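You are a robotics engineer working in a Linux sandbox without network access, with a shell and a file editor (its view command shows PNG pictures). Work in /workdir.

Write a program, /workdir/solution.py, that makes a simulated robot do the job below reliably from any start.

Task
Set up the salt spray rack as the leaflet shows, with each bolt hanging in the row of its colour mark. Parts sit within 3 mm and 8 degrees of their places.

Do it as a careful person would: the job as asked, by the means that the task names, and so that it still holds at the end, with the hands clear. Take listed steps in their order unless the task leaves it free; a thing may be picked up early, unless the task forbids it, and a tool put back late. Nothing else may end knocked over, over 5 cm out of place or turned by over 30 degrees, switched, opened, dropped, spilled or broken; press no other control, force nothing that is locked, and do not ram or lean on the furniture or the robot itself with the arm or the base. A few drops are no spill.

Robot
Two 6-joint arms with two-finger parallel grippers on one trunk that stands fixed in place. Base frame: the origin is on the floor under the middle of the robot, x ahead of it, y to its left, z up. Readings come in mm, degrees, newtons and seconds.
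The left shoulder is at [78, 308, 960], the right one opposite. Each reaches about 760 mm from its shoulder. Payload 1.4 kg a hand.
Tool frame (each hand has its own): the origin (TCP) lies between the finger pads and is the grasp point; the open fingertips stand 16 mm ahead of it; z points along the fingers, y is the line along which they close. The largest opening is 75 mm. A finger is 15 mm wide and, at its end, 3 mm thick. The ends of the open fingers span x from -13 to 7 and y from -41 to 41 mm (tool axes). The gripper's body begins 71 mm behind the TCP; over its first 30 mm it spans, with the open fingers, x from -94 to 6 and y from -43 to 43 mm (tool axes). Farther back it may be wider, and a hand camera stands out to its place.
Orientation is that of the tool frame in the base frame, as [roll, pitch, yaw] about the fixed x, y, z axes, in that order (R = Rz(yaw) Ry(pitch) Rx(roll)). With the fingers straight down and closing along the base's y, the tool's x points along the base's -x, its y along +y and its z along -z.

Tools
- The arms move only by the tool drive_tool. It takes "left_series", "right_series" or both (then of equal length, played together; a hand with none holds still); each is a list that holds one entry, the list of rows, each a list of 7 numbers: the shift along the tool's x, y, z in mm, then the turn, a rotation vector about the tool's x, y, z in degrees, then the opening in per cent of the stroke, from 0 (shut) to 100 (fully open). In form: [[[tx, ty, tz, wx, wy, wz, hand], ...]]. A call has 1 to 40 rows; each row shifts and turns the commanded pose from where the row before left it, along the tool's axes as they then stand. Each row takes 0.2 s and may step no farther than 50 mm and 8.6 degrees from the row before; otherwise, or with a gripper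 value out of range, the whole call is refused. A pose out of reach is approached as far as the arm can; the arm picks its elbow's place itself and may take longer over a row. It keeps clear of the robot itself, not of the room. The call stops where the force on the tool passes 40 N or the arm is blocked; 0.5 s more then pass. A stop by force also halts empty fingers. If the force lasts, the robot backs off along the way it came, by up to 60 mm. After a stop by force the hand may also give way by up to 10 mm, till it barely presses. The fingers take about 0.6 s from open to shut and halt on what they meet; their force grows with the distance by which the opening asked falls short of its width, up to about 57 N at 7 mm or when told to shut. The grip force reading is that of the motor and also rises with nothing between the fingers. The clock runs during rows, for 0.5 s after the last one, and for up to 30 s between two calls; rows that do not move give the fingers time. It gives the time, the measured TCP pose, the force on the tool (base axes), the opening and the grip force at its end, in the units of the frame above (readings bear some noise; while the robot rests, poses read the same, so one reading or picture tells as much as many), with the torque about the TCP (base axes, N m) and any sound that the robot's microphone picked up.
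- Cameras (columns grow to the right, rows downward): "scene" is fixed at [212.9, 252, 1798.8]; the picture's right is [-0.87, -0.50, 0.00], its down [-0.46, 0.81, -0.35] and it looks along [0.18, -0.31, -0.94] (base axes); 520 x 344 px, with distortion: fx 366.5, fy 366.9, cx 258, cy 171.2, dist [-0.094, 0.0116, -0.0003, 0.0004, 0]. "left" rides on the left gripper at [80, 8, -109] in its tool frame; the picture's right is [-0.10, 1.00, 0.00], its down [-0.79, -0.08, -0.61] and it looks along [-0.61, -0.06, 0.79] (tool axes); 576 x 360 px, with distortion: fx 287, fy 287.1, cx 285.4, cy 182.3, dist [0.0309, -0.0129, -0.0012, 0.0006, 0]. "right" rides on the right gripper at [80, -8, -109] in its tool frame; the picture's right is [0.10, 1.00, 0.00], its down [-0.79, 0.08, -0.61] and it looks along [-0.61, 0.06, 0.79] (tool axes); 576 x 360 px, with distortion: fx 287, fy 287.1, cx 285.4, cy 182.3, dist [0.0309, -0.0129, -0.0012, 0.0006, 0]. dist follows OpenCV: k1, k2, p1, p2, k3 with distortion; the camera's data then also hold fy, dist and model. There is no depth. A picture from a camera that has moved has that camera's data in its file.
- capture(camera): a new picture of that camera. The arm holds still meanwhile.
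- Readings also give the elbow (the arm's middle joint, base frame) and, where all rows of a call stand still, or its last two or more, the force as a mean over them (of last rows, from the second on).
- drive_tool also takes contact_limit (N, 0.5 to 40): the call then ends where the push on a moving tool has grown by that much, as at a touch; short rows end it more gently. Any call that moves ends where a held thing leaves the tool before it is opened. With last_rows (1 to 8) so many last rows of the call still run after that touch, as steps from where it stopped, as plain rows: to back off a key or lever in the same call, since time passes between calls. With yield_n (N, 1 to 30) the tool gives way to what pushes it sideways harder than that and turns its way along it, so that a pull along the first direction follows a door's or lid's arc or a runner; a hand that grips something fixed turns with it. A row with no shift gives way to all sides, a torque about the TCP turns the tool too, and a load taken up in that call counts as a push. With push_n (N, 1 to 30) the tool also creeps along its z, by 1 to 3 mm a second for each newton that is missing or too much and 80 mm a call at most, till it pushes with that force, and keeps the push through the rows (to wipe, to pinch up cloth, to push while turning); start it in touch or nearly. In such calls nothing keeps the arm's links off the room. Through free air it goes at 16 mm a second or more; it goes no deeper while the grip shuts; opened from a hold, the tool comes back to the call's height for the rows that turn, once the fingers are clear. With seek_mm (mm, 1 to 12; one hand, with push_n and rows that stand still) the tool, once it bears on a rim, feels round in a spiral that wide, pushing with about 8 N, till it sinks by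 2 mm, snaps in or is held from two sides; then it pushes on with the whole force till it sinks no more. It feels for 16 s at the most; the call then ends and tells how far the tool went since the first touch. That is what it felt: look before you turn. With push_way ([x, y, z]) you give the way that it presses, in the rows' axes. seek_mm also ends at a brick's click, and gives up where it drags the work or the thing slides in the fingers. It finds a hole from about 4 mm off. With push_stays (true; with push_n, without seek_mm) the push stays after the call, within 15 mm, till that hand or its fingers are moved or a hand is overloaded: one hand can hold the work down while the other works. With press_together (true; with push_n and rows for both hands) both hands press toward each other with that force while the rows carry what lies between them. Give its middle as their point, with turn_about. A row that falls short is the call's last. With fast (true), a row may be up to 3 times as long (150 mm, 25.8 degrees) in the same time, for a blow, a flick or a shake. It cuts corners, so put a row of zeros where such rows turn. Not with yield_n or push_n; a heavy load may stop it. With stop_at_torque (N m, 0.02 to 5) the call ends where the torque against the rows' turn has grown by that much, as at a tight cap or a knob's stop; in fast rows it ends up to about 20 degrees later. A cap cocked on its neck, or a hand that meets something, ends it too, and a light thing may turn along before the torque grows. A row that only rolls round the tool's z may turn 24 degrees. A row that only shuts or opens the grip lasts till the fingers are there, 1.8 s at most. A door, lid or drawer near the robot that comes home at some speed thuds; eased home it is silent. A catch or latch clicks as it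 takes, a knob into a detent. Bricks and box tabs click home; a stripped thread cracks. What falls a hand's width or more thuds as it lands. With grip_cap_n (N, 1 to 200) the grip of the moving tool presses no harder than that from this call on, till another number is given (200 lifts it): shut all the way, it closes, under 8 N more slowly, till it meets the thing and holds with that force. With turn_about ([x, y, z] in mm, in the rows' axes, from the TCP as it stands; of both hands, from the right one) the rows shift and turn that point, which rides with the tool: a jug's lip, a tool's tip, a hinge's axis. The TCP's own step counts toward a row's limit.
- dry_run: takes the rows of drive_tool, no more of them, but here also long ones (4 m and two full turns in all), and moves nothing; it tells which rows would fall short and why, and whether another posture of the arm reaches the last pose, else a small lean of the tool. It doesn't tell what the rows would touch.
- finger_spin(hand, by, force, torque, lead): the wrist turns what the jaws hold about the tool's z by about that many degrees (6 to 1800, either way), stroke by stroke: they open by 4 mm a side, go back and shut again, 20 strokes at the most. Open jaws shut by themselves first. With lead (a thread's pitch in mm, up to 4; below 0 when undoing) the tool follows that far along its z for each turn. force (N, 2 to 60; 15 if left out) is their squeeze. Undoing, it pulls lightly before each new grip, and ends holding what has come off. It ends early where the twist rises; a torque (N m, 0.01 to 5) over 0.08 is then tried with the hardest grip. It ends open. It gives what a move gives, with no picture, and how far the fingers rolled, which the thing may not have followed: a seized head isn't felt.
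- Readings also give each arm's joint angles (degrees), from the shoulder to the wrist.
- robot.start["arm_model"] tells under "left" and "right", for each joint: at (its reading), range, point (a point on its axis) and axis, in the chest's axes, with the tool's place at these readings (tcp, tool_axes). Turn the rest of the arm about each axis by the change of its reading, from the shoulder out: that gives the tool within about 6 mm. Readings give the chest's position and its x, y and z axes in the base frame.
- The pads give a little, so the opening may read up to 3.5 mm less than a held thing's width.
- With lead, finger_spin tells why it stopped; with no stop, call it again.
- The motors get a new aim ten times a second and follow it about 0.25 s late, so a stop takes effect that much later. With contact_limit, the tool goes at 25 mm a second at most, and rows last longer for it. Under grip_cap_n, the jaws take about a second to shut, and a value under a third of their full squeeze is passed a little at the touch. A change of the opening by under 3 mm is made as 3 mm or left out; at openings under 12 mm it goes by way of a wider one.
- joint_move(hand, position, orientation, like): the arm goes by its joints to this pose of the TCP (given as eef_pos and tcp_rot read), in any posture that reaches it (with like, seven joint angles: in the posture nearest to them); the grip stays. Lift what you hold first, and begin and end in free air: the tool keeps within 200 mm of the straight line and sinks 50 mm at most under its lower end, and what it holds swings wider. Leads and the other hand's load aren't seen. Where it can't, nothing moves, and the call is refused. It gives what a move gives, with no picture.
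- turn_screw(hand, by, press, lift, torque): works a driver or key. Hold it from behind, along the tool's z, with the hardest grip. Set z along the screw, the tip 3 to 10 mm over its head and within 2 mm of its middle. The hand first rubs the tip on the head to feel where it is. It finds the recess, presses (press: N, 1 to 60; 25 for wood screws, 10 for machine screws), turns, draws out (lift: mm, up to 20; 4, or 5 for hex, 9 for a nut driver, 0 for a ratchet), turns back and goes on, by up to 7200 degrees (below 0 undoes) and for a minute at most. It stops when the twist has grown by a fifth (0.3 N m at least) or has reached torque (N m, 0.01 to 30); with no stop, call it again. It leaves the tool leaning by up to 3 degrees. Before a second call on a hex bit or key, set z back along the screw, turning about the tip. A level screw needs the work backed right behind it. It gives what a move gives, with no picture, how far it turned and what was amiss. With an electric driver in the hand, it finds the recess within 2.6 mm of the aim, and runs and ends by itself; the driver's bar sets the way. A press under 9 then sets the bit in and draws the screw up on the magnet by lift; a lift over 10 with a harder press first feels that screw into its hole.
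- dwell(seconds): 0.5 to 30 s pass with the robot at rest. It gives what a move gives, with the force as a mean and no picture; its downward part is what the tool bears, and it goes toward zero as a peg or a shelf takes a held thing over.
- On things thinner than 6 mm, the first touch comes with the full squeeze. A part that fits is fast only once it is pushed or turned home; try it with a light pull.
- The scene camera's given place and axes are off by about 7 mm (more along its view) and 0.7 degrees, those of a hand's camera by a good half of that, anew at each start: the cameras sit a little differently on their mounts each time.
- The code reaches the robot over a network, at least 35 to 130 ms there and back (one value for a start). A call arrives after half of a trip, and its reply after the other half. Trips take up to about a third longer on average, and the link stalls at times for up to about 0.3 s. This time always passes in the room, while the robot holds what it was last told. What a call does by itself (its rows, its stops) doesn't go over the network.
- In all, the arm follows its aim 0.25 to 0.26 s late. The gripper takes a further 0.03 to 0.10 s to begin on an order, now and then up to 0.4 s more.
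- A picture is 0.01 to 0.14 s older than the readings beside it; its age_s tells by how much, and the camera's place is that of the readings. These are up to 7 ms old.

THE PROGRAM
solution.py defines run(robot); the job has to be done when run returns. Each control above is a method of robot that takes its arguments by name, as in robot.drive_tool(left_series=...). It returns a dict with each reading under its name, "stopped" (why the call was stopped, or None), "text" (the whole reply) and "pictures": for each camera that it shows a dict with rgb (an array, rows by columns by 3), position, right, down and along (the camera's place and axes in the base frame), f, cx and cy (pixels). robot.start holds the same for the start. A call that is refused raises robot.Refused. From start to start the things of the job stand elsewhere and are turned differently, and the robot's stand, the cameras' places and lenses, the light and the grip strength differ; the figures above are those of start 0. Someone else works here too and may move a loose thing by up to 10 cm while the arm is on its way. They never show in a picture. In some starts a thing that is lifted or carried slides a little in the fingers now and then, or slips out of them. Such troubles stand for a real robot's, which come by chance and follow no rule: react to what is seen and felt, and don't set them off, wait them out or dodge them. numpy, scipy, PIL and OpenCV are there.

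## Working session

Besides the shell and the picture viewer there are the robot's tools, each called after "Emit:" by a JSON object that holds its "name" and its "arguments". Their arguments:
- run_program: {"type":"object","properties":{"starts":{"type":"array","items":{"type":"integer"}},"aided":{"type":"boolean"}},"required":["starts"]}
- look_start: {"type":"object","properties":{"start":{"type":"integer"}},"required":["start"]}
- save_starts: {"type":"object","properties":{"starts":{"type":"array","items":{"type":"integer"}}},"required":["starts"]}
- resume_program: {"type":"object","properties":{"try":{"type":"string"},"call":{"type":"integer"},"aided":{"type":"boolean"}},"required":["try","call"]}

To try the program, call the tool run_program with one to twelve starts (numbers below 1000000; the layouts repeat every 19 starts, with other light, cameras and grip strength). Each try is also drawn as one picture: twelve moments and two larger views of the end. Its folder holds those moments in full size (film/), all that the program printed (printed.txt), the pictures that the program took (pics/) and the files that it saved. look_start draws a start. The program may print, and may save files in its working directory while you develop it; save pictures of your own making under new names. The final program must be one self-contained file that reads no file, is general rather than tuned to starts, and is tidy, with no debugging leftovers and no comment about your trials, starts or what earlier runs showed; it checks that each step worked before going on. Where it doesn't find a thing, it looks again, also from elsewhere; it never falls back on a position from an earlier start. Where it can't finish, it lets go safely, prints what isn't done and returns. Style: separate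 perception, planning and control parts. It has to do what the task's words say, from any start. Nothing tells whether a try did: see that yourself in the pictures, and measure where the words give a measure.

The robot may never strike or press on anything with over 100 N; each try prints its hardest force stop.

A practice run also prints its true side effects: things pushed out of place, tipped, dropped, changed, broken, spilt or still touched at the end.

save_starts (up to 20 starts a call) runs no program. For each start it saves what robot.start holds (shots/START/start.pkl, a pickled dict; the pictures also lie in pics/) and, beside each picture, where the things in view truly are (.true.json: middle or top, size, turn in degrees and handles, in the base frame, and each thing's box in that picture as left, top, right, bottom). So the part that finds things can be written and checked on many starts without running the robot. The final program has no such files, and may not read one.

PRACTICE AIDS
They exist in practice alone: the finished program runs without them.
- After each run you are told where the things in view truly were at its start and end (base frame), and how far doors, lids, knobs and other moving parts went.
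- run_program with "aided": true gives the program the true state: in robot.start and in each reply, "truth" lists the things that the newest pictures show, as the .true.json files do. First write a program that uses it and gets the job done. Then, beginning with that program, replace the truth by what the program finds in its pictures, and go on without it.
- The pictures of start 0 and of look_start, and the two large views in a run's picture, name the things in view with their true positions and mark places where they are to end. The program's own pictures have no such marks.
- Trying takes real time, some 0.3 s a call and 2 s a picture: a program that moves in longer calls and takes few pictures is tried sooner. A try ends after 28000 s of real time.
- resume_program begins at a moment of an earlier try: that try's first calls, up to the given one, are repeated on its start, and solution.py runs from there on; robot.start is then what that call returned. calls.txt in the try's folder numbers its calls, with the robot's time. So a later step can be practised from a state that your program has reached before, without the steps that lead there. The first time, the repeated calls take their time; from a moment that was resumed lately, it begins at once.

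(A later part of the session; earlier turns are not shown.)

```bash
cd /workdir; cat src/b_models.py src/c_vision.py
```

```text
# ======================================================================================
# What the things of the job look like (board frame: origin under the board's middle)
# ======================================================================================

TABLE_Z, BOARD_Z, BASE_Z, BLOCK_Z, DECK_Z = 740., 752., 768., 782., 824.
TABLE = (-234., 481., -602., 602.)
BLOCK = (4.5, 100.5, -341., -189.)
BLOCK_HOLES = [(x, y) for x in (20., 85.) for y in (-205., -265., -325.)]
TUBE_SEAT, FUNNEL_SEAT = (-75., -295.), (-75., -360.)
POST_SEATS = [(-80., 194. + 52 * i) for i in range(4)]
DECK_SEAT = (50., 275., 760.)
LEAFLET_X = 200.
PINS = [(-35., -74.), (-35., -119.)]
POST_HOLES = [(44., -28.), (44., 122.), (-44., -28.), (-44., 122.)]
SOCKET = (28., -98.)
DECK_Y = 47.
ROWS = (45., 0., -45.)
MARK_X = -50.
FINISHES = ('zinc', 'yellow', 'black')
BOLT_TONES = {'zinc': (-.32, -.15), 'yellow': (.45, -.25), 'black': (-.32, -1.5)}
MARK_TONES = {'zinc': (-.3, .36), 'yellow': (.45, .2), 'black': (-.3, -.65)}


def board_shape():
    shape = Shape(10).box(-130, 130, -400, 400, TABLE_Z, BOARD_Z, foot=True)
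    shape.step = 5
    shape.box(*BLOCK, BOARD_Z, BLOCK_Z, foot=True).box(-92, -68, 181, 363, BOARD_Z, 764, foot=True)
    for x, y in BLOCK_HOLES:
        shape.ring(8.7, BLOCK_Z, x, y)
    for (x, y), half, radius, top in ((TUBE_SEAT, 22, 17.1, 760), (FUNNEL_SEAT, 18.5, 12.7, 766)):
        shape.box(x - half, x + half, y - half, y + half, BOARD_Z, top, foot=True).ring(radius, top, x, y)
    for x in (-1, 1):
        for y in (-1, 1):
            shape.box(60.5 * x, 68 * x, 120 * y, 148 * y, BOARD_Z, 758).box(40 * x, 68 * x, 140.5 * y, 148 * y, BOARD_Z, 758)
    return shape.box(-127, -107, -85, 85, BOARD_Z - 1, BOARD_Z + .1)


def table_shape():
    return Shape(16).box(*TABLE, TABLE_Z - 30, TABLE_Z)


def leaflet_shape(half=210.):
    """The leaflet on its stand; the origin lies under the middle of its lower edge."""
    side = ((0, TABLE_Z), (0, 746), (148, 1002), (152, 1000), (170, TABLE_Z))
    shape = Shape(12).solid([(x, y, z) for y in (-half, half) for x, z in side])
    return shape.loop([(0, -half, 746), (0, half, 746), (148, half, 1002), (148, -half, 1002)])


def base_shape():
    shape = Shape(4).box(-60, 60, -140, 140, BOARD_Z, BASE_Z, foot=True).ring(16.7, BASE_Z, *SOCKET)
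    for x, y in POST_HOLES:
        shape.ring(5.1, BASE_Z, x, y)
    for x, y in PINS:
        shape.cone(6.1, BASE_Z, 6.1, 788, x, y).ring(6.1, 788, x, y)
    for row in ROWS:
        shape.patch(MARK_X - 7, MARK_X + 7, DECK_Y + row - 15, DECK_Y + row + 15, BASE_Z)
    return shape


def deck_shape():
    shape = Shape(4).box(-56, 56, -87, 87, 0, 8, foot=True).box(-4.8, 4.8, -24.7, 24.7, 8, 30, foot=True)
    for side in (-1, 1):
        for y in (-75, 75):
            shape.ring(5.4, 8, 44 * side, y)
        for y in ROWS:
            shape.ring(8.4, 8, 34 * side, y)
    return shape


def nut_shape():
    return Shape(3).prism(circle(13.6, 14.1, 6), 0, foot=True).ring(9, 14.1).ring(9, 0)


def bolt_shape():
    return Shape(3).prism(circle(13.8, 59.8, 6), 50.8, foot=True).cone(7.8, 0, 7.8, 50.8).ring(7.4, 2)


def post_shape():
    shape = Shape(3).cone(5, 0, 5, 9.7).cone(7.9, 9.7, 7.9, 66).cone(5, 66, 5, 75.4)
    return shape.ring(4.9, .2).ring(7.9, 9.7).ring(7.9, 66).ring(4.9, 75.4)


def tube_shape():
    return Shape(4).cone(16.1, 0, 16.1, 84.8).ring(16.1, 0).ring(16.1, 84.8).ring(13.2, 84.8)


def funnel_shape():
    shape = Shape(4).cone(11.2, 0, 11.2, 8.8).cone(14.2, 8.8, 28, 36.8).cone(28, 36.8, 28, 48)
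    return shape.ring(11.2, 0).ring(14.2, 8.8).ring(28, 48).ring(25.9, 48)


def pinches(turns, costs, height, width, place=11.):
    """Ways to pinch a part at a height on its axis, with that point so far ahead of the TCP (place):
    the tool's turns and positions in the part's frame, the widths held and the costs."""
    return turns, height * UP - turns @ vec(-1.5, 0, place), np.full(len(turns), width), costs + np.zeros(len(turns))


def side_grip(height, width, cost=0., spin=0., place=11.):
    """The fingers close across the part's axis. A long part is best not held with its axis toward the camera."""
    pitches = np.arange(-180, 180, 5)
    costs = cost + np.minimum(abs(pitches) / 40, 2) ** 2 + 6 * (height > 50) * np.exp(-((pitches + 30) / 17) ** 2)
    return pinches(tool_turn(spin, pitches), costs, height, width, place)


def hexagon_grips(height):
    return [side_grip(height, 27.7 * np.cos(np.radians(30 - abs(spin))), cost, spin)
            for spin, cost in ((0, 0), (15, 3), (-15, 3), (30, 2.5))]


def end_grip(length, cost):
    """The fingers close along the axis of a part with a hexagon."""
    spins, banks = np.meshgrid(np.arange(0, 60, 5), (-90, 90))
    return pinches(tool_turn(spins.ravel(), 0, banks.ravel()), cost, length / 2, length)


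def attitude(heading, tilt=0., spin=0.):
    return Rotation.from_euler('ZYZ', (heading, tilt, spin), degrees=True).as_matrix()


class Kind:
    """A sort of part, with its axis along z.

    period: the turn about its axis after which it looks the same (0 if it is round); force: how hard it is gripped;
    poises: the tilts at which it rests on level ground; leans: further (tilt, spin) in which it may come to rest;
    falls: (tilt, poise) such that it drops into the poise when let go at the tilt; reversible: its ends are alike;
    echoes: shifts along its axis at which a printed ring passes for an end."""

    def __init__(self, name, shape, count, middle, period, force, grips, poises, leans=(), falls=(),
                 reversible=False, echoes=()):
        self.name, self.shape, self.count, self.middle = name, shape, count, vec(0, 0, middle)
        self.period, self.force, self.poises, self.falls, self.echoes = period, force, vec(*poises), falls, echoes
        self.skin = np.vstack([shape.points] + [
            circle(r, z, 14, x, y) for r0, z0, r1, z1, x, y in shape.cones
            for r, z in np.linspace((r0, z0), (r1, z1), 2 + int((z1 - z0) / 8))])
        self.length = self.skin[:, 2].max()
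        turns, places, widths, costs = joined(grips)
        x, y, z = np.moveaxis(Pose(turns, places).inv()(self.skin), -1, 0)
        swept = (z < FINGER_TIP + 1) & (x < 7) & (x > finger_back(z) - 1)
        free = ~(swept & ((abs(y) > widths[:, None] / 2 + 1.5) | (z < -55))).any(1)
        self.holds, self.widths, self.costs = Pose(turns, places)[free], widths[free], costs[free]
        step = np.clip(400 / norm(self.skin - self.middle).max(), 6, 20)
        self.rests = [attitude(heading, tilt, spin) for tilt, spin in [*((tilt, 30) for tilt in poises), *leans]
                      for heading in np.arange(0, 360 if tilt % 180 else period or 1, step)]
        self.slants = [attitude(heading, tilt, spin) for tilt in range(13, 90 if reversible else 170, 13)
                       for heading in np.arange(0, 360, step / np.sin(np.radians(tilt))) for spin in range(0, period or 1, 30)]
        turns = np.array([attitude(spin, tilt) for tilt in (0, 180)[:1 + reversible] for spin in range(0, 360, period or 15)])
        self.alike = Pose(turns, self.middle - turns @ self.middle)


NUT = Kind('nut', nut_shape(), 2, 7, 60, 45, [*hexagon_grips(7), end_grip(14, 5)],
           (0, 90), [(20, 30), (38, 0), (38, 30), (60, 30)], [(25, 0), (45, 0)], reversible=True)
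BOLT = Kind('bolt', bolt_shape(), 6, 36, 60, 200,
            [*hexagon_grips(55), end_grip(60, 9), *(side_grip(z, 15.6, 4, spin) for z in (18, 38) for spin in (0, 20, 40))],
            (0, 85, 180), [(72, 30), (90, 30), (99, 30)], [(105, 85)])
POST = Kind('post', post_shape(), 4, 37.7, 0, 200, [side_grip(58, 16, place=6), side_grip(58, 16, 1), side_grip(38, 16, 4)],
            (0, 90), [(78, 0)], reversible=True)
DECK = Kind('deck', deck_shape(), 1, 4, 180, 200, [side_grip(20, 50, place=8), side_grip(20, 10, 0, 90, 8)], (0,))
TUBE = Kind('tube', tube_shape(), 1, 42.5, 0, 20,
            [side_grip(72, 32, place=6), side_grip(72, 32, .5), side_grip(45, 32, 2, place=6), side_grip(14, 32, 4, place=6)],
            (0, 90, 180), [(tilt, 0) for tilt in (25, 38, 50, 64, 80, 100, 115, 130)], [(105, 90)], echoes=(-9, 9))
FUNNEL = Kind('funnel', funnel_shape(), 1, 28, 0, 12, [side_grip(43, 56)], (0, 66, 180), [(52, 0), (80, 0)], [(100, 66)])
KINDS = (NUT, BOLT, POST, DECK, TUBE, FUNNEL)


class Part(Body):
    """A part of the rack; a bolt also has a finish.

    studied: it was searched for and found in its old place; snug: it stands in a hole that leaves it no play."""

    def __init__(self, kind, pose, finish=None):
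        super().__init__(kind.shape, pose)
        self.kind, self.finish, self.studied, self.snug = kind, finish, False, False

    @property
    def middle(self):
        return self.pose(self.kind.middle)

    @property
    def crown(self):
        """The part's highest points."""
        skin = self.pose(self.kind.skin)
        return skin[skin[:, 2] > skin[:, 2].max() - 3]


# ======================================================================================
# Perception: fitting known shapes to the edges in pictures
# ======================================================================================

class View:
    """A picture without distortion, its edge field and the pose of its camera."""

    def __init__(self, picture):
        height, width = picture['rgb'].shape[:2]
        self.focal = vec(picture['f'], picture.get('fy', picture['f']))
        self.centre = vec(picture['cx'], picture['cy'])
        lens = np.array([[self.focal[0], 0, self.centre[0]], [0, self.focal[1], self.centre[1]], [0, 0, 1]])
        us, vs = cv2.initUndistortRectifyMap(lens, np.array(picture.get('dist', np.zeros(5)), float),
                                             None, lens, (width, height), cv2.CV_32FC1)
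        self.rgb = cv2.remap(np.ascontiguousarray(picture['rgb']), us, vs, cv2.INTER_CUBIC,
                             borderMode=cv2.BORDER_REPLICATE)
        self.free = (us > 1) & (vs > 1) & (us < width - 2) & (vs < height - 2)
        self.free[[0, -1]] = self.free[:, [0, -1]] = False
        left, _, right = np.linalg.svd(np.column_stack([picture[k] for k in ('right', 'down', 'along')]))
        self.pose = Pose(left @ right, picture['position'])
        smooth = cv2.GaussianBlur(self.rgb.astype(np.float32), (0, 0), .7)
        smooth *= 170 / max(np.percentile(smooth.mean(2), 80), 60)
        du, dv = cv2.Scharr(smooth, -1, 1, 0) / 32, cv2.Scharr(smooth, -1, 0, 1) / 32
        self.tensor = np.dstack([(du * du).mean(2), (du * dv).mean(2), (dv * dv).mean(2)])
        self.grain = max(1., float(np.sqrt(np.percentile(self.tensor[..., 0] + self.tensor[..., 2], 40))))

    def project(self, points):
        local = (points - self.pose.p) @ self.pose.R
        pixels = local[..., :2] / np.maximum(local[..., 2:], 1) * self.focal + self.centre
        return np.where(local[..., 2:] > 15, pixels, -1e4)

    def lookup(self, image, pixels):
        return image.reshape(-1, *image.shape[2:])[cell_index(pixels[..., 1], pixels[..., 0], image.shape)]

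    def sees(self, points):
        return self.lookup(self.free, self.project(points))

    def cover(self, bodies, grow=0):
        """The pixels that the bodies cover."""
        mask = np.zeros(self.free.shape, np.uint8)
        for body in bodies:
            for hull in body.hulls():
                local = (hull - self.pose.p) @ self.pose.R
                ahead, behind = local[local[:, 2] > 20], local[local[:, 2] <= 20]
                if len(ahead):
                    share = (ahead[:, None, 2:] - 20) / (ahead[:, None, 2:] - behind[None, :, 2:])
                    local = np.vstack([ahead, (ahead[:, None] + share * (behind - ahead[:, None])).reshape(-1, 3)])
                    pixels = (local[:, :2] / local[:, 2:] * self.focal + self.centre).round().astype(np.int32)
                    cv2.fillConvexPoly(mask, cv2.convexHull(pixels), 1)
        kernel = cv2.getStructuringElement(cv2.MORPH_ELLIPSE, (2 * abs(grow) + 1,) * 2)
        return (cv2.dilate if grow >= 0 else cv2.erode)(mask, kernel) > 0

    def contrast(self, tensor, normals):
        """How clearly (0 to 1) the edge field shows an edge across the normals, and its strength."""
        a, b = normals[..., 0], normals[..., 1]
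        across = tensor[..., 0] * a * a + 2 * tensor[..., 1] * a * b + tensor[..., 2] * b * b
        strength = np.sqrt(np.maximum(4 * across - 3 * (tensor[..., 0] + tensor[..., 2]), 0))
        above = np.maximum(strength - 1.2 * self.grain, 0)
        return above / (above + 4), strength

    def normals(self, points, steps):
        """Pixels of edge samples, the edge's normals there, and how much each sample counts."""
        pixels = self.project(points)
        along = (self.project(points + .1 * steps) - pixels) * 10
        return pixels, unit(along)[..., ::-1] * [-1, 1], np.minimum(norm(along) / 3, 1)

    def match(self, points, steps, reach):
        """For each edge sample: the offset to the nearest clear edge (px), its gradient by the
        sample's place (px/mm), its weight, and the weight that a perfect match would have."""
        pixels, normals, full = self.normals(points, steps)
        full = full * self.lookup(self.free, pixels)
        offsets = np.arange(-reach - .5, reach + .6, .5)
        probes = (pixels[:, None] + offsets[:, None] * normals[:, None]).astype(np.float32)
        clear, strength = self.contrast(cv2.remap(self.tensor, probes, None, cv2.INTER_LINEAR), normals[:, None])
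        peak = (strength[:, 1:-1] > strength[:, :-2]) & (strength[:, 1:-1] >= strength[:, 2:])
        clear = peak * (clear * self.lookup(self.free, probes))[:, 1:-1]
        best, row = (clear * np.exp(-(offsets[1:-1] / reach) ** 2)).argmax(1), np.arange(len(points))
        before, at, after = (strength[row, best + k] for k in range(3))
        offset = offsets[best + 1] + np.clip(.25 * (before - after) / np.minimum(before - 2 * at + after, -1e-6), -.5, .5)
        local = (points - self.pose.p) @ self.pose.R
        depth, scaled = np.maximum(local[:, 2:], 15), normals * self.focal
        gradient = np.hstack([scaled, -(scaled * local[:, :2]).sum(1, keepdims=True) / depth]) / depth
        return offset, gradient @ self.pose.R.T, clear[row, best] * full, full


class Fit:
    """Outcome of an edge fit: the pose, its information matrix, and the amounts of edge in sight and matched.

    share is the matched part of what is in sight; traced is the same with faint edges counted as well."""

    def __init__(self, pose, information, visible, matched, faint):
        self.pose, self.information, self.visible, self.matched = pose, information, visible, matched
        self.share, self.traced = matched / (visible + 3), faint / (visible + 3)


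def information(shift, turn, frame=np.eye(3)):
    """Information matrix of a twist with these standard deviations along a frame's axes."""
    matrix = np.zeros((6, 6))
    matrix[:3, :3] = frame @ np.diag(np.ones(3) / np.square(shift)) @ frame.T
    matrix[3:, 3:] = frame @ np.diag(np.ones(3) / np.square(turn)) @ frame.T
    return matrix


def fit_edges(observe, pose, prior, belief, reaches):
    """Moves a pose till its edges lie on those in the pictures, held by a belief about a prior pose.

    observe(pose, reach) gives the matches: offsets, their Jacobian by a twist and a swell, weights, full weights."""
    belief = block_diag(belief, 1)
    for reach in reaches:
        offset, jacobian, weight, full = observe(pose, reach)
        step, scale, pull = np.zeros(7), max(reach / 3, .6), belief[:, :6] @ pose.twist_to(prior)
        for _ in range(3):
            robust = weight / (1 + ((offset - jacobian @ step) / scale) ** 2) / (1.5 * scale) ** 2
            gained = jacobian.T @ (jacobian * robust[:, None])
            step = np.linalg.solve(gained + belief, jacobian.T @ (robust * offset) + pull)
        pose = pose.moved(step[:6])
    met = weight * np.exp(-(offset - jacobian @ step) ** 2 / 1.5)
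    return Fit(pose, gained[:6, :6], full.sum(), met.sum(), (4 * met * full / (full + 3 * weight + 1e-9)).sum())


def matches(view, points, steps, reach, centre, swell=0.):
    """Edge matches with their Jacobian by a twist of the samples about a centre, and by a swell of that share
    in size: how large a small thing looks tells little of its distance."""
    if not len(points):
        return np.zeros(0), np.zeros((0, 7)), np.zeros(0), np.zeros(0)
    offset, gradient, weight, full = view.match(points, steps, reach)
    growth = swell * ((points - points.mean(0)) * gradient).sum(1, keepdims=True)
    return offset, np.hstack([gradient, np.radians(np.cross(points - centre, gradient)), growth]), weight, full


def fit_body(shape, pose, views, belief, others=(), reaches=(5, 4, 3, 2, 2), prior=None, offset=Pose()):
    """The pose that fits the views best, of a frame in which the shape has the given offset."""
    sights, swell = {}, .4 / np.ptp(np.vstack(shape.hulls), axis=0)[:2].max()

    def observe(at, reach):
        if reach not in sights:
            back = at.inv()
            sights[reach] = [(back(points), steps @ at.R) for points, steps in (
                Body(shape, at @ offset).edges(view.pose.p, others) for view in views)]
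        return joined([matches(view, at(points), steps @ at.R.T, reach, at.p, swell)
                       for view, (points, steps) in zip(views, sights[reach])])

    return fit_edges(observe, pose, prior or pose, belief, reaches)


def visible_edges(view, bodies, screens=()):
    """Edge samples of all bodies that lie in front of the camera and are not hidden."""
    points, steps = joined([body.edges(view.pose.p) for body in bodies])
    pixels = view.project(points)
    keep = (np.abs(pixels - view.centre) < view.centre + 60).all(1)
    for body in (*bodies, *screens):
        keep[keep] = ~body.hides(points[keep], view.pose.p)
    return points[keep], steps[keep]


def fit_carrier(sights, mount, prior, belief, starts, reaches):
    """The pose of a frame that carries a camera, from (view, points, steps) seen by that camera."""
    def observe(at, reach, thin=1):
        found = []
        for view, points, steps in sights:
            view.pose = at @ mount
            offset, jacobian, weight, full = matches(view, points[::thin], steps[::thin], reach, at.p)
            found.append((offset, -jacobian, weight, full))
        return joined(found)

    if len(starts) > 1:
        thin = 1 + sum(len(sight[1]) for sight in sights) // 400
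        rough = [fit_edges(lambda at, reach: observe(at, reach, thin), start, prior, belief, (10, 7, 4, 2))
                 for start in starts]
        starts = [max(rough, key=lambda fit: fit.matched).pose]
    fit = fit_edges(observe, starts[0], prior, belief, reaches)
    for view, _, _ in sights:
        view.pose = fit.pose @ mount
    return fit


def scatter(pose, covariance, count):
    """The pose and others drawn about it."""
    twists = np.random.default_rng(0).multivariate_normal(np.zeros(6), covariance, count - 1)
    return [pose] + [pose.moved(twist) for twist in twists]
```

```bash
cd /workdir; cat src/d_world.py src/e_scene.py
```

```text
# ======================================================================================
# Perception: where the fixtures and the hands are
# ======================================================================================

class Trouble(Exception):
    """Something that keeps a step from being done as planned."""


def find_board(view):
    """The board's pose from the scene picture: bare wood with grey plates, on the blue table."""
    cell = 6.
    xs, ys = np.meshgrid(np.arange(-100, 1100, cell), np.arange(-900, 900, cell), indexing='ij')
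    pixels = view.project(np.dstack([xs, ys, np.full_like(xs, BOARD_Z)]))
    colour = view.lookup(view.rgb, pixels).astype(np.float32)
    seen = view.lookup(view.free, pixels)
    warmth = (colour[..., 0] - colour[..., 2]) / (colour[..., 0] + colour[..., 2] + 60)
    warmth = (np.clip(warmth - np.median(warmth[seen]), -.15, .15) * seen).astype(np.float32)
    us, vs = np.meshgrid(np.arange(-45, 46) * cell, np.arange(-85, 86) * cell, indexing='ij')
    best = (-1, None)
    for yaw in np.arange(-30, 31, 2.):
        x, y, _ = np.moveaxis(np.dstack([us, vs, 0 * us]) @ rot([0, 0, yaw]), -1, 0)
        pattern = np.where((abs(x) < 130) & (abs(y) < 400), 1., -1. * ((abs(x) < 190) & (abs(y) < 450)))
        pattern[(abs(x) < 60) & (abs(y) < 140) | (abs(x - DECK_SEAT[0]) < 56) & (abs(y - DECK_SEAT[1]) < 87)] = -.5
        _, score, _, (j, i) = cv2.minMaxLoc(cv2.matchTemplate(warmth, pattern.astype(np.float32), cv2.TM_CCORR_NORMED))
        if score > best[0]:
            best = (score, Pose(rot([0, 0, yaw]), (xs[i + 45, 0], ys[0, j + 85], 0)))
    return best[1] if best[0] > .35 else None


class HandTracker:
    """Learns from pictures how a hand's true pose differs from what its motors read (a Kalman filter).

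    State: joint offsets, joint play, a drifting rest, sag of three joints, tool offset, foot offset."""

    DRIFT = vec(.07, .1, .1, .12, .1, .12)
    PLAY = .15
    SPREAD = np.concatenate([[.8, .8, 1.2, 2., 2.5, 2.5], [PLAY] * 6, DRIFT, [1., 1., 1.5],
                             [4, 4, 4, .8, .8, .8], [16, 16, 4, .3, .3, 1.2]])

    def __init__(self, kinematics):
        self.kinematics = kinematics
        self.state = np.zeros(len(self.SPREAD))
        self.covariance = np.diag(self.SPREAD ** 2)
        self.joints, self.lean = None, np.zeros(6)

    def follow(self, joints, lean):
        """Takes a new reading; lean tells to which side each joint was last driven."""
        if self.joints is not None:
            keep = np.ones(len(self.state))
            keep[12:18] = np.exp(-norm(joints - self.joints) / 25)
            self.state *= keep
            self.covariance = self.covariance * np.outer(keep, keep) + np.diag((1 - keep ** 2) * self.SPREAD ** 2)
        self.joints, self.lean = joints, lean

    def _levers(self, joints):
        tool, elbow, wrist = self.kinematics.links(joints)
        hand, foot = tool(vec(-HAND_ASIDE, 0, -100)), self.kinematics.foot
        reach = [norm((point - foot)[..., :2]) for point in (hand, elbow, wrist)]
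        levers = np.zeros(np.shape(joints))
        levers[..., 1:4] = np.stack([reach[0] - 400, reach[0] - reach[1] - 250, reach[0] - reach[2]], -1) / 300
        return levers

    def _bend(self, joints):
        return (self.state[:6] + self.state[6:12] * self.lean + self.state[12:18]
                + np.pad(self.state[18:21], (1, 2)) * self._levers(joints))

    def ends(self):
        """The offsets of the arm's foot and of its tool."""
        return Pose().moved(self.state[27:], self.kinematics.foot), Pose().moved(self.state[21:27])

    def pose(self, joints=None):
        """The true pose of the tool at these readings (the present ones if left out)."""
        joints = self.joints if joints is None else joints
        foot, tool = self.ends()
        return foot @ self.kinematics.forward(joints + self._bend(joints)) @ tool

    def readings(self, pose):
        """The joint readings at which the tool truly has this pose (or these poses)."""
        foot, tool = self.ends()
        joints = self.kinematics.inverse(foot.inv() @ pose @ tool.inv())
        return joints - self._bend(joints - self._bend(joints))

    def _sensitivity(self):
        jacobian, pose = self.kinematics.jacobian(self.joints), self.pose()
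        foot = np.eye(6)
        foot[:3, 3:] = -np.radians(skew(pose.p - self.kinematics.foot))
        return np.hstack([jacobian, jacobian * self.lean, jacobian, (jacobian * self._levers(self.joints))[:, 1:4],
                          np.kron(np.eye(2), pose.R), foot])

    def spread(self):
        """Covariance of the present pose, as a twist."""
        sensitivity = self._sensitivity()
        return sensitivity @ self.covariance @ sensitivity.T + np.diag([.02] * 3 + [.001] * 3)

    def learn(self, fit):
        """Takes in a pose that was fitted to a picture; a surprising one makes the filter less sure of itself."""
        surprise = self.pose().twist_to(fit.pose)
        if surprise @ np.linalg.solve(self.spread(), surprise) > 60:
            self.covariance = self.covariance + np.diag(self.SPREAD ** 2) / 25
        spread = self.spread()
        gain = self.covariance @ self._sensitivity().T @ np.linalg.inv(spread)
        after = np.linalg.inv(np.linalg.inv(spread) + fit.information / 3)
        for _ in range(2):
            self.state = self.state + gain @ self.pose().twist_to(fit.pose)
        self.covariance = self.covariance - gain @ (spread - after) @ gain.T


class HandCamera:
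    """The camera on a hand: finds its mount from the fingers, and its pose from the fixtures."""

    def __init__(self, tracker):
        self.tracker, self.mount, self.sample = tracker, None, None

    def calibrate(self, shots, reading):
        """shots are (picture, opening) pairs taken with the tool's pose read as reading."""
        views = [View(picture) for picture, _ in shots]
        nominal = Pose((reading.inv() @ views[0].pose).R, (80, 8 * self.tracker.kinematics.side, -109))
        hands = [hand_shape(opening) for _, opening in shots]
        belief = information(4, .4)
        self.mount = fit_carrier([(view, hand.points, hand.tangents) for view, hand in zip(views, hands)], Pose(),
                                 nominal, belief, scatter(nominal, np.linalg.inv(belief), 16), (4, 3, 2, 2)).pose
        self.sample = views[-1]
        self.sample.free &= ~self.sample.cover([Body(hands[-1], Pose())], 3)

    def locate(self, picture, opening, landmarks, screens):
        """The view with its true pose and without the hand's pixels, and whether the landmarks bear that pose out."""
        view = View(picture)
        view.pose = self.mount
        view.free &= ~view.cover([Body(hand_shape(opening), Pose())], 3)
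        prior, spread = self.tracker.pose(), self.tracker.spread()
        doubt = np.sqrt(np.trace(spread[:3, :3])) + 5 * np.sqrt(np.trace(spread[3:, 3:]))
        best = None
        for widen, count in ((1, 1), (9, 40)) if doubt < 6 else ((1, 40), (2, 160)):
            starts = scatter(prior, widen * spread, count)
            for reaches in ((6, 4, 3), (2, 2)):
                view.pose = starts[0] @ self.mount
                fit = fit_carrier([(view, *visible_edges(view, landmarks, screens))], self.mount, prior,
                                  np.linalg.inv(widen * spread), starts, reaches)
                starts = [fit.pose]
            if best is None or fit.matched > 1.08 * best.matched + 10:
                best = fit
            if best.share > .55:
                break
        view.fit = best  # DEBUG
        placed = best.share > .35 and best.matched > 20
        if placed:
            self.tracker.learn(best)
        view.pose = self.tracker.pose() @ self.mount
        return view, placed


PAD_GIVE = .8


def squeezed(kind, pose, hold, opening):
    """A part's pose in the tool frame after the fingers have shut on it: drawn to their middle,
    and turned toward its hold as far as their opening tells."""
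    turns = rot(np.linspace(1, 0, 9)[:, None] * turn_of(align(pose.R @ hold.R[:, 1], vec(0, 1, 0)))) @ pose.R
    point = hold(vec(0, 0, 9))
    poses = Pose(turns, pose(point) * [1, 0, 1] - turns @ point)
    x, y, z = np.moveaxis(poses(kind.skin), -1, 0)
    pinched = np.where((z < FINGER_TIP + 1) & (x < 7) & (x > finger_back(z) - 1), y, 0)
    return poses[(abs(np.ptp(pinched, axis=1) - opening - PAD_GIVE) + np.linspace(0, 1, 9)).argmin()]


def rolled(part, opening):
    """A held part's pose; a hexagon that leaves the fingers at this opening has rolled onto its flats."""
    if part.kind.period != 60 or abs(opening + PAD_GIVE - 24) > 1.5:
        return part.pose
    spin = np.degrees(np.arctan2(part.pose.R[1, 0], part.pose.R[1, 1]))
    return part.pose @ Pose(rot(-((spin + 30) % 60 - 30) * UP))


def fit_held(held, view, mount, belief, screens, before):
    """A held part's pose in the tool frame, the share of its edges that is traced there, and whether it has slid.

    belief is the information matrix of its pose so far, before the share traced so far (1 if that pose is in doubt).
    A slide counts where it shows plainly, the more so the larger it is, or where the old pose no longer fits as it did."""
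    def fitted(start, hold, prior=None):
        return fit_body(held.shape, start, [view], hold, screens, prior=prior, offset=offset)

    def evidence(fit):
        return (fit.traced - .4) * fit.visible

    def is_plain(fit):
        return fit.traced * min(fit.visible / kept.visible, 1) > .4 + min(norm(grip.twist_to(fit.pose)[3:]), 15) / 100

    tool = view.pose @ mount.inv()
    part = tool @ held.pose
    grip = Pose(part.R, tool(vec(0, 0, 9)))
    offset = grip.inv() @ part
    kept = fitted(grip, belief)
    if kept.visible < 18:
        return held.pose, before, False
    near, far = information((3, .6, 3), (1, 8, 2), tool.R), information((4, 1, 4), (8, 20, 8), tool.R)
    faded = kept.traced < before - .07
    fits = [fitted(grip.shifted(shift * grip.axis), near) for shift in (0, *held.kind.echoes)]
    if faded or kept.traced < .55:
        fits += [fitted(start, near, grip) for start in scatter(grip, np.linalg.inv(near), 12)[1:]]
        fits += [fitted(grip.shifted(-drop * UP), near) for drop in (3, 5.5, 8, 11)]
    if kept.traced < .35:
        fits += [fitted(start, far, grip) for start in scatter(grip, np.linalg.inv(far), 20)]
    if kept.traced < .35 or before == 1:
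        fits += [fitted(grip.moved(np.append(np.zeros(3), way * swing * tool.R[:, 1])), far, grip)
                 for swing in range(16, 97, 8) for way in (-1, 1)]
    moved = max(filter(is_plain, fits), key=evidence, default=kept)
    pixels = [view.project((fit.pose @ offset)(held.kind.skin)) for fit in (kept, moved)]
    slid = (evidence(moved) > evidence(kept) + (.06 if faded else .15) * kept.visible
            and norm(pixels[1] - pixels[0]).mean() > 1.2)
    print('    inspect', 'SLID' * int(slid), round(kept.traced, 2), round(moved.traced, 2), round(kept.visible), round(moved.visible), round(norm(pixels[1] - pixels[0]).mean(), 1), held.pose.twist_to(tool.inv() @ kept.pose @ offset), held.pose.twist_to(tool.inv() @ moved.pose @ offset))  # DEBUG
    fit = moved if slid else kept
    return tool.inv() @ fit.pose @ offset if fit.traced > .3 else held.pose, fit.traced, slid


# ======================================================================================
# Perception: what is known of the work place
# ======================================================================================

FLOOR = Body(None, Pose())


class Site:
    """A place for a part on a carrier body.

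    depth: how far the part goes in; slide: how far above its seat it may be let go;
    lands: the pose in which it comes to rest, if it is let go leaning."""

    def __init__(self, carrier, local, depth=0., slide=0., lands=None):
        self.carrier, self.local, self.depth, self.slide, self.lands = carrier, local, depth, slide, lands

    @property
    def pose(self):
        return self.carrier.pose @ self.local

    def error(self, part):
        """How far the part is from sitting here, in mm and in degrees."""
        poses = part.pose @ part.kind.alike
        turns = norm(turn_of(poses.R @ self.pose.R.T)) if part.kind.period else angle(poses.axis, self.pose.axis)
        return vec(norm(part.middle - self.pose(part.kind.middle)), turns.min())

    def is_blocked(self, kind, body):
        """Whether a body lies in, over or under the place that a part of this kind takes up here."""
        return Relief([body]).gap(self.pose(kind.skin) * [1, 1, 0]).min() < 0


class World:
    """The fixtures and all parts that are not in a hand.

    lost: parts that did not show where they were thought to be; hints: places to search first;
    demand: how sure a find has to be, which eases as searches fail; openness: how sure the tube's open end is known."""

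    def __init__(self, board):
        self.board = board
        self.fixtures = [Body(shape(), board) for shape in (table_shape, board_shape, base_shape)]
        _, self.block, self.base = self.fixtures
        self.platform = Body(PLATFORM, Pose())
        self.leaflet = self.cloth = None
        self.lost, self.hints, self.demand, self.openness = [], [], 1., 0.
        self.parts = [Part(POST, board @ Pose(None, (x, y, BOARD_Z + 2))) for x, y in POST_SEATS]
        self.parts.append(Part(DECK, board @ Pose(None, DECK_SEAT)))

    @property
    def busy(self):
        """Leaflet, the robot's platform and cloth; till the leaflet is found, the whole strip in which it may stand counts."""
        leaflet = self.leaflet or Body(leaflet_shape(390), self.board @ Pose(None, (LEAFLET_X - 15, 0, 0)))
        return [leaflet, self.platform] + ([self.cloth] if self.cloth else [])

    def landmarks(self):
        """What a hand's camera finds its place by."""
        return self.fixtures + [part for part in self.parts if part.kind is DECK or part.snug]

    def others(self, *without):
        return self.busy + [part for part in self.parts if part not in without]

    def relief(self, *without):
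        return Relief(self.fixtures + self.others(*without) + self.lost)

    def refit(self, body, views, shift=(1.5, 1.5, .5), turn=(1, 1, 6), screens=(), least=.34, sight=15):
        """Fits a body anew: True if it shows where it was thought to be, None if it is out of sight."""
        screens = [other for other in (*self.fixtures, *self.others(body), *screens)
                   if other.shape is not body.shape or other.pose is not body.pose]
        belief = information(shift, turn)
        fit = fit_body(body.shape, body.pose, views, belief, screens)
        if fit.visible < sight:
            return None
        if fit.traced < .5:
            fit = max([fit] + [fit_body(body.shape, start, views, belief, screens, prior=body.pose)
                               for start in scatter(body.pose, np.linalg.inv(belief), 9)[1:]],
                      key=lambda option: option.traced)
        if isinstance(body, Part) and abs(body.pose.axis[2]) < .7:
            echoes = [fit_body(body.shape, fit.pose.shifted(shift * fit.pose.axis), views, belief, screens)
                      for shift in body.kind.echoes]
            fit = max([fit] + [echo for echo in echoes if echo.visible >= sight],
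                      key=lambda option: option.traced + .04 * (option is fit))
        print('    refit', body.kind.name if isinstance(body, Part) else 'base', round(fit.traced, 2), round(fit.visible), body.pose.twist_to(fit.pose))  # DEBUG
        if fit.traced <= least:
            return False
        body.pose = fit.pose
        if isinstance(body, Part) and body.kind is TUBE:
            self.turn_right_way(body, views)
        return True

    def turn_right_way(self, tube, views):
        """Adds what the views tell of the tube's ends, and turns its pose end over end if that speaks against it."""
        screens, reverse = self.fixtures + self.others(tube), tube.pose @ Pose(rot([180, 0, 0]), TUBE.length * UP)
        self.openness += sum(looks_open(view, tube.pose, screens) - looks_open(view, reverse, screens) for view in views)
        print('    openness', round(self.openness, 1))  # DEBUG
        if self.openness < 0:
            tube.pose = reverse
        self.openness = min(abs(self.openness), 2.5)

    def lose(self, part):
        if part in self.parts:
            self.parts.remove(part)
        self.lost.append(part)
        self.hints.append(part.middle)
        if part.kind is TUBE:
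            self.openness = 0.

    def audit(self, views, parts):
        """Checks these parts against the views that were taken near them."""
        for part in parts:
            near = [view for view in views if norm(view.pose.p - part.middle) < 420 and view.sees(part.middle)]
            if len(near) > 1 and self.refit(part, near, turn=(1, 1, 3), screens=self.lost, sight=30) is False:
                print('  audit lost', part.kind.name, part.middle)  # DEBUG
                self.lose(part)

    def missing(self):
        """The kinds of the parts whose place is not known."""
        known = [part.kind for part in self.parts]
        return [kind for kind in KINDS for _ in range(kind.count - known.count(kind))]

    def discover(self, views, berths, thorough):
        """Searches the views for the missing parts: where they were, in the berths (parts posed where
        one may be stuck), then anywhere. Gives the places that need a closer look."""
        self.leaflet = self.leaflet or find_leaflet(views, self.board)
        self.cloth = self.cloth or find_cloth(views, self.board, self.fixtures)
        for guess in (*self.lost, *berths):
            if (guess.kind in self.missing() and all(norm(guess.middle - part.middle) > 12 for part in self.parts)
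                    and self.refit(guess, views, (2, 2, 1), (2, 2, 20), least=.4, sight=50)):
                guess.studied = True
                self.adopt([guess], views)
        if not self.missing():
            return []
        ground = Relief(self.fixtures + self.busy[:1] + [part for part in self.parts if part.kind is DECK])
        found, doubts = find_parts(views, self.missing(), self.fixtures + self.parts, self.busy, ground,
                                   self.demand, thorough)
        for part in found:
            part.pose = levelled(part, ground)
            if part.kind is TUBE:
                self.turn_right_way(part, views)
        self.adopt(found, views)
        self.demand = max(self.demand - .05 * (not found), .78)
        return doubts

    def adopt(self, found, views):
        """Takes in parts that were found; each bolt gets one of the finishes that are missing."""
        screens = self.fixtures + self.others() + found
        known = [part.finish for part in self.parts]
        open_ = [finish for finish in FINISHES for _ in range(2 - known.count(finish))]
        tones = [(part, tone(views, part, self.board, screens)) for part in found if part.kind is BOLT]
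        tones = [(part, BOLT_TONES[part.finish] if seen is None else seen)
                 for part, seen in tones if seen is not None or part.finish in open_]
        finishes = sort_by_tone([seen for _, seen in tones], open_, BOLT_TONES)
        for index, finish in finishes.items():
            tones[index][0].finish = finish
        self.parts += [part for part in found if part.kind is not BOLT] + [tones[index][0] for index in finishes]
        self.lost = [part for part in self.lost if part not in self.parts and part.kind in self.missing()]
        for part in found: print('  found', part.kind.name, part.finish, part.middle, part.pose.axis)  # DEBUG

    def read_marks(self, views):
        """The row that is marked for each finish; None unless all three marks show."""
        marks = [Body(Shape().box(MARK_X - 7, MARK_X + 7, DECK_Y + row - 15, DECK_Y + row + 15, BASE_Z - .1, BASE_Z),
                      self.board) for row in ROWS]
        tones = [tone(views, mark, self.board, self.fixtures + self.others()) for mark in marks]
        if any(seen is None for seen in tones):
            return None
        return {finish: ROWS[index] for index, finish in sort_by_tone(tones, FINISHES, MARK_TONES).items()}
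```

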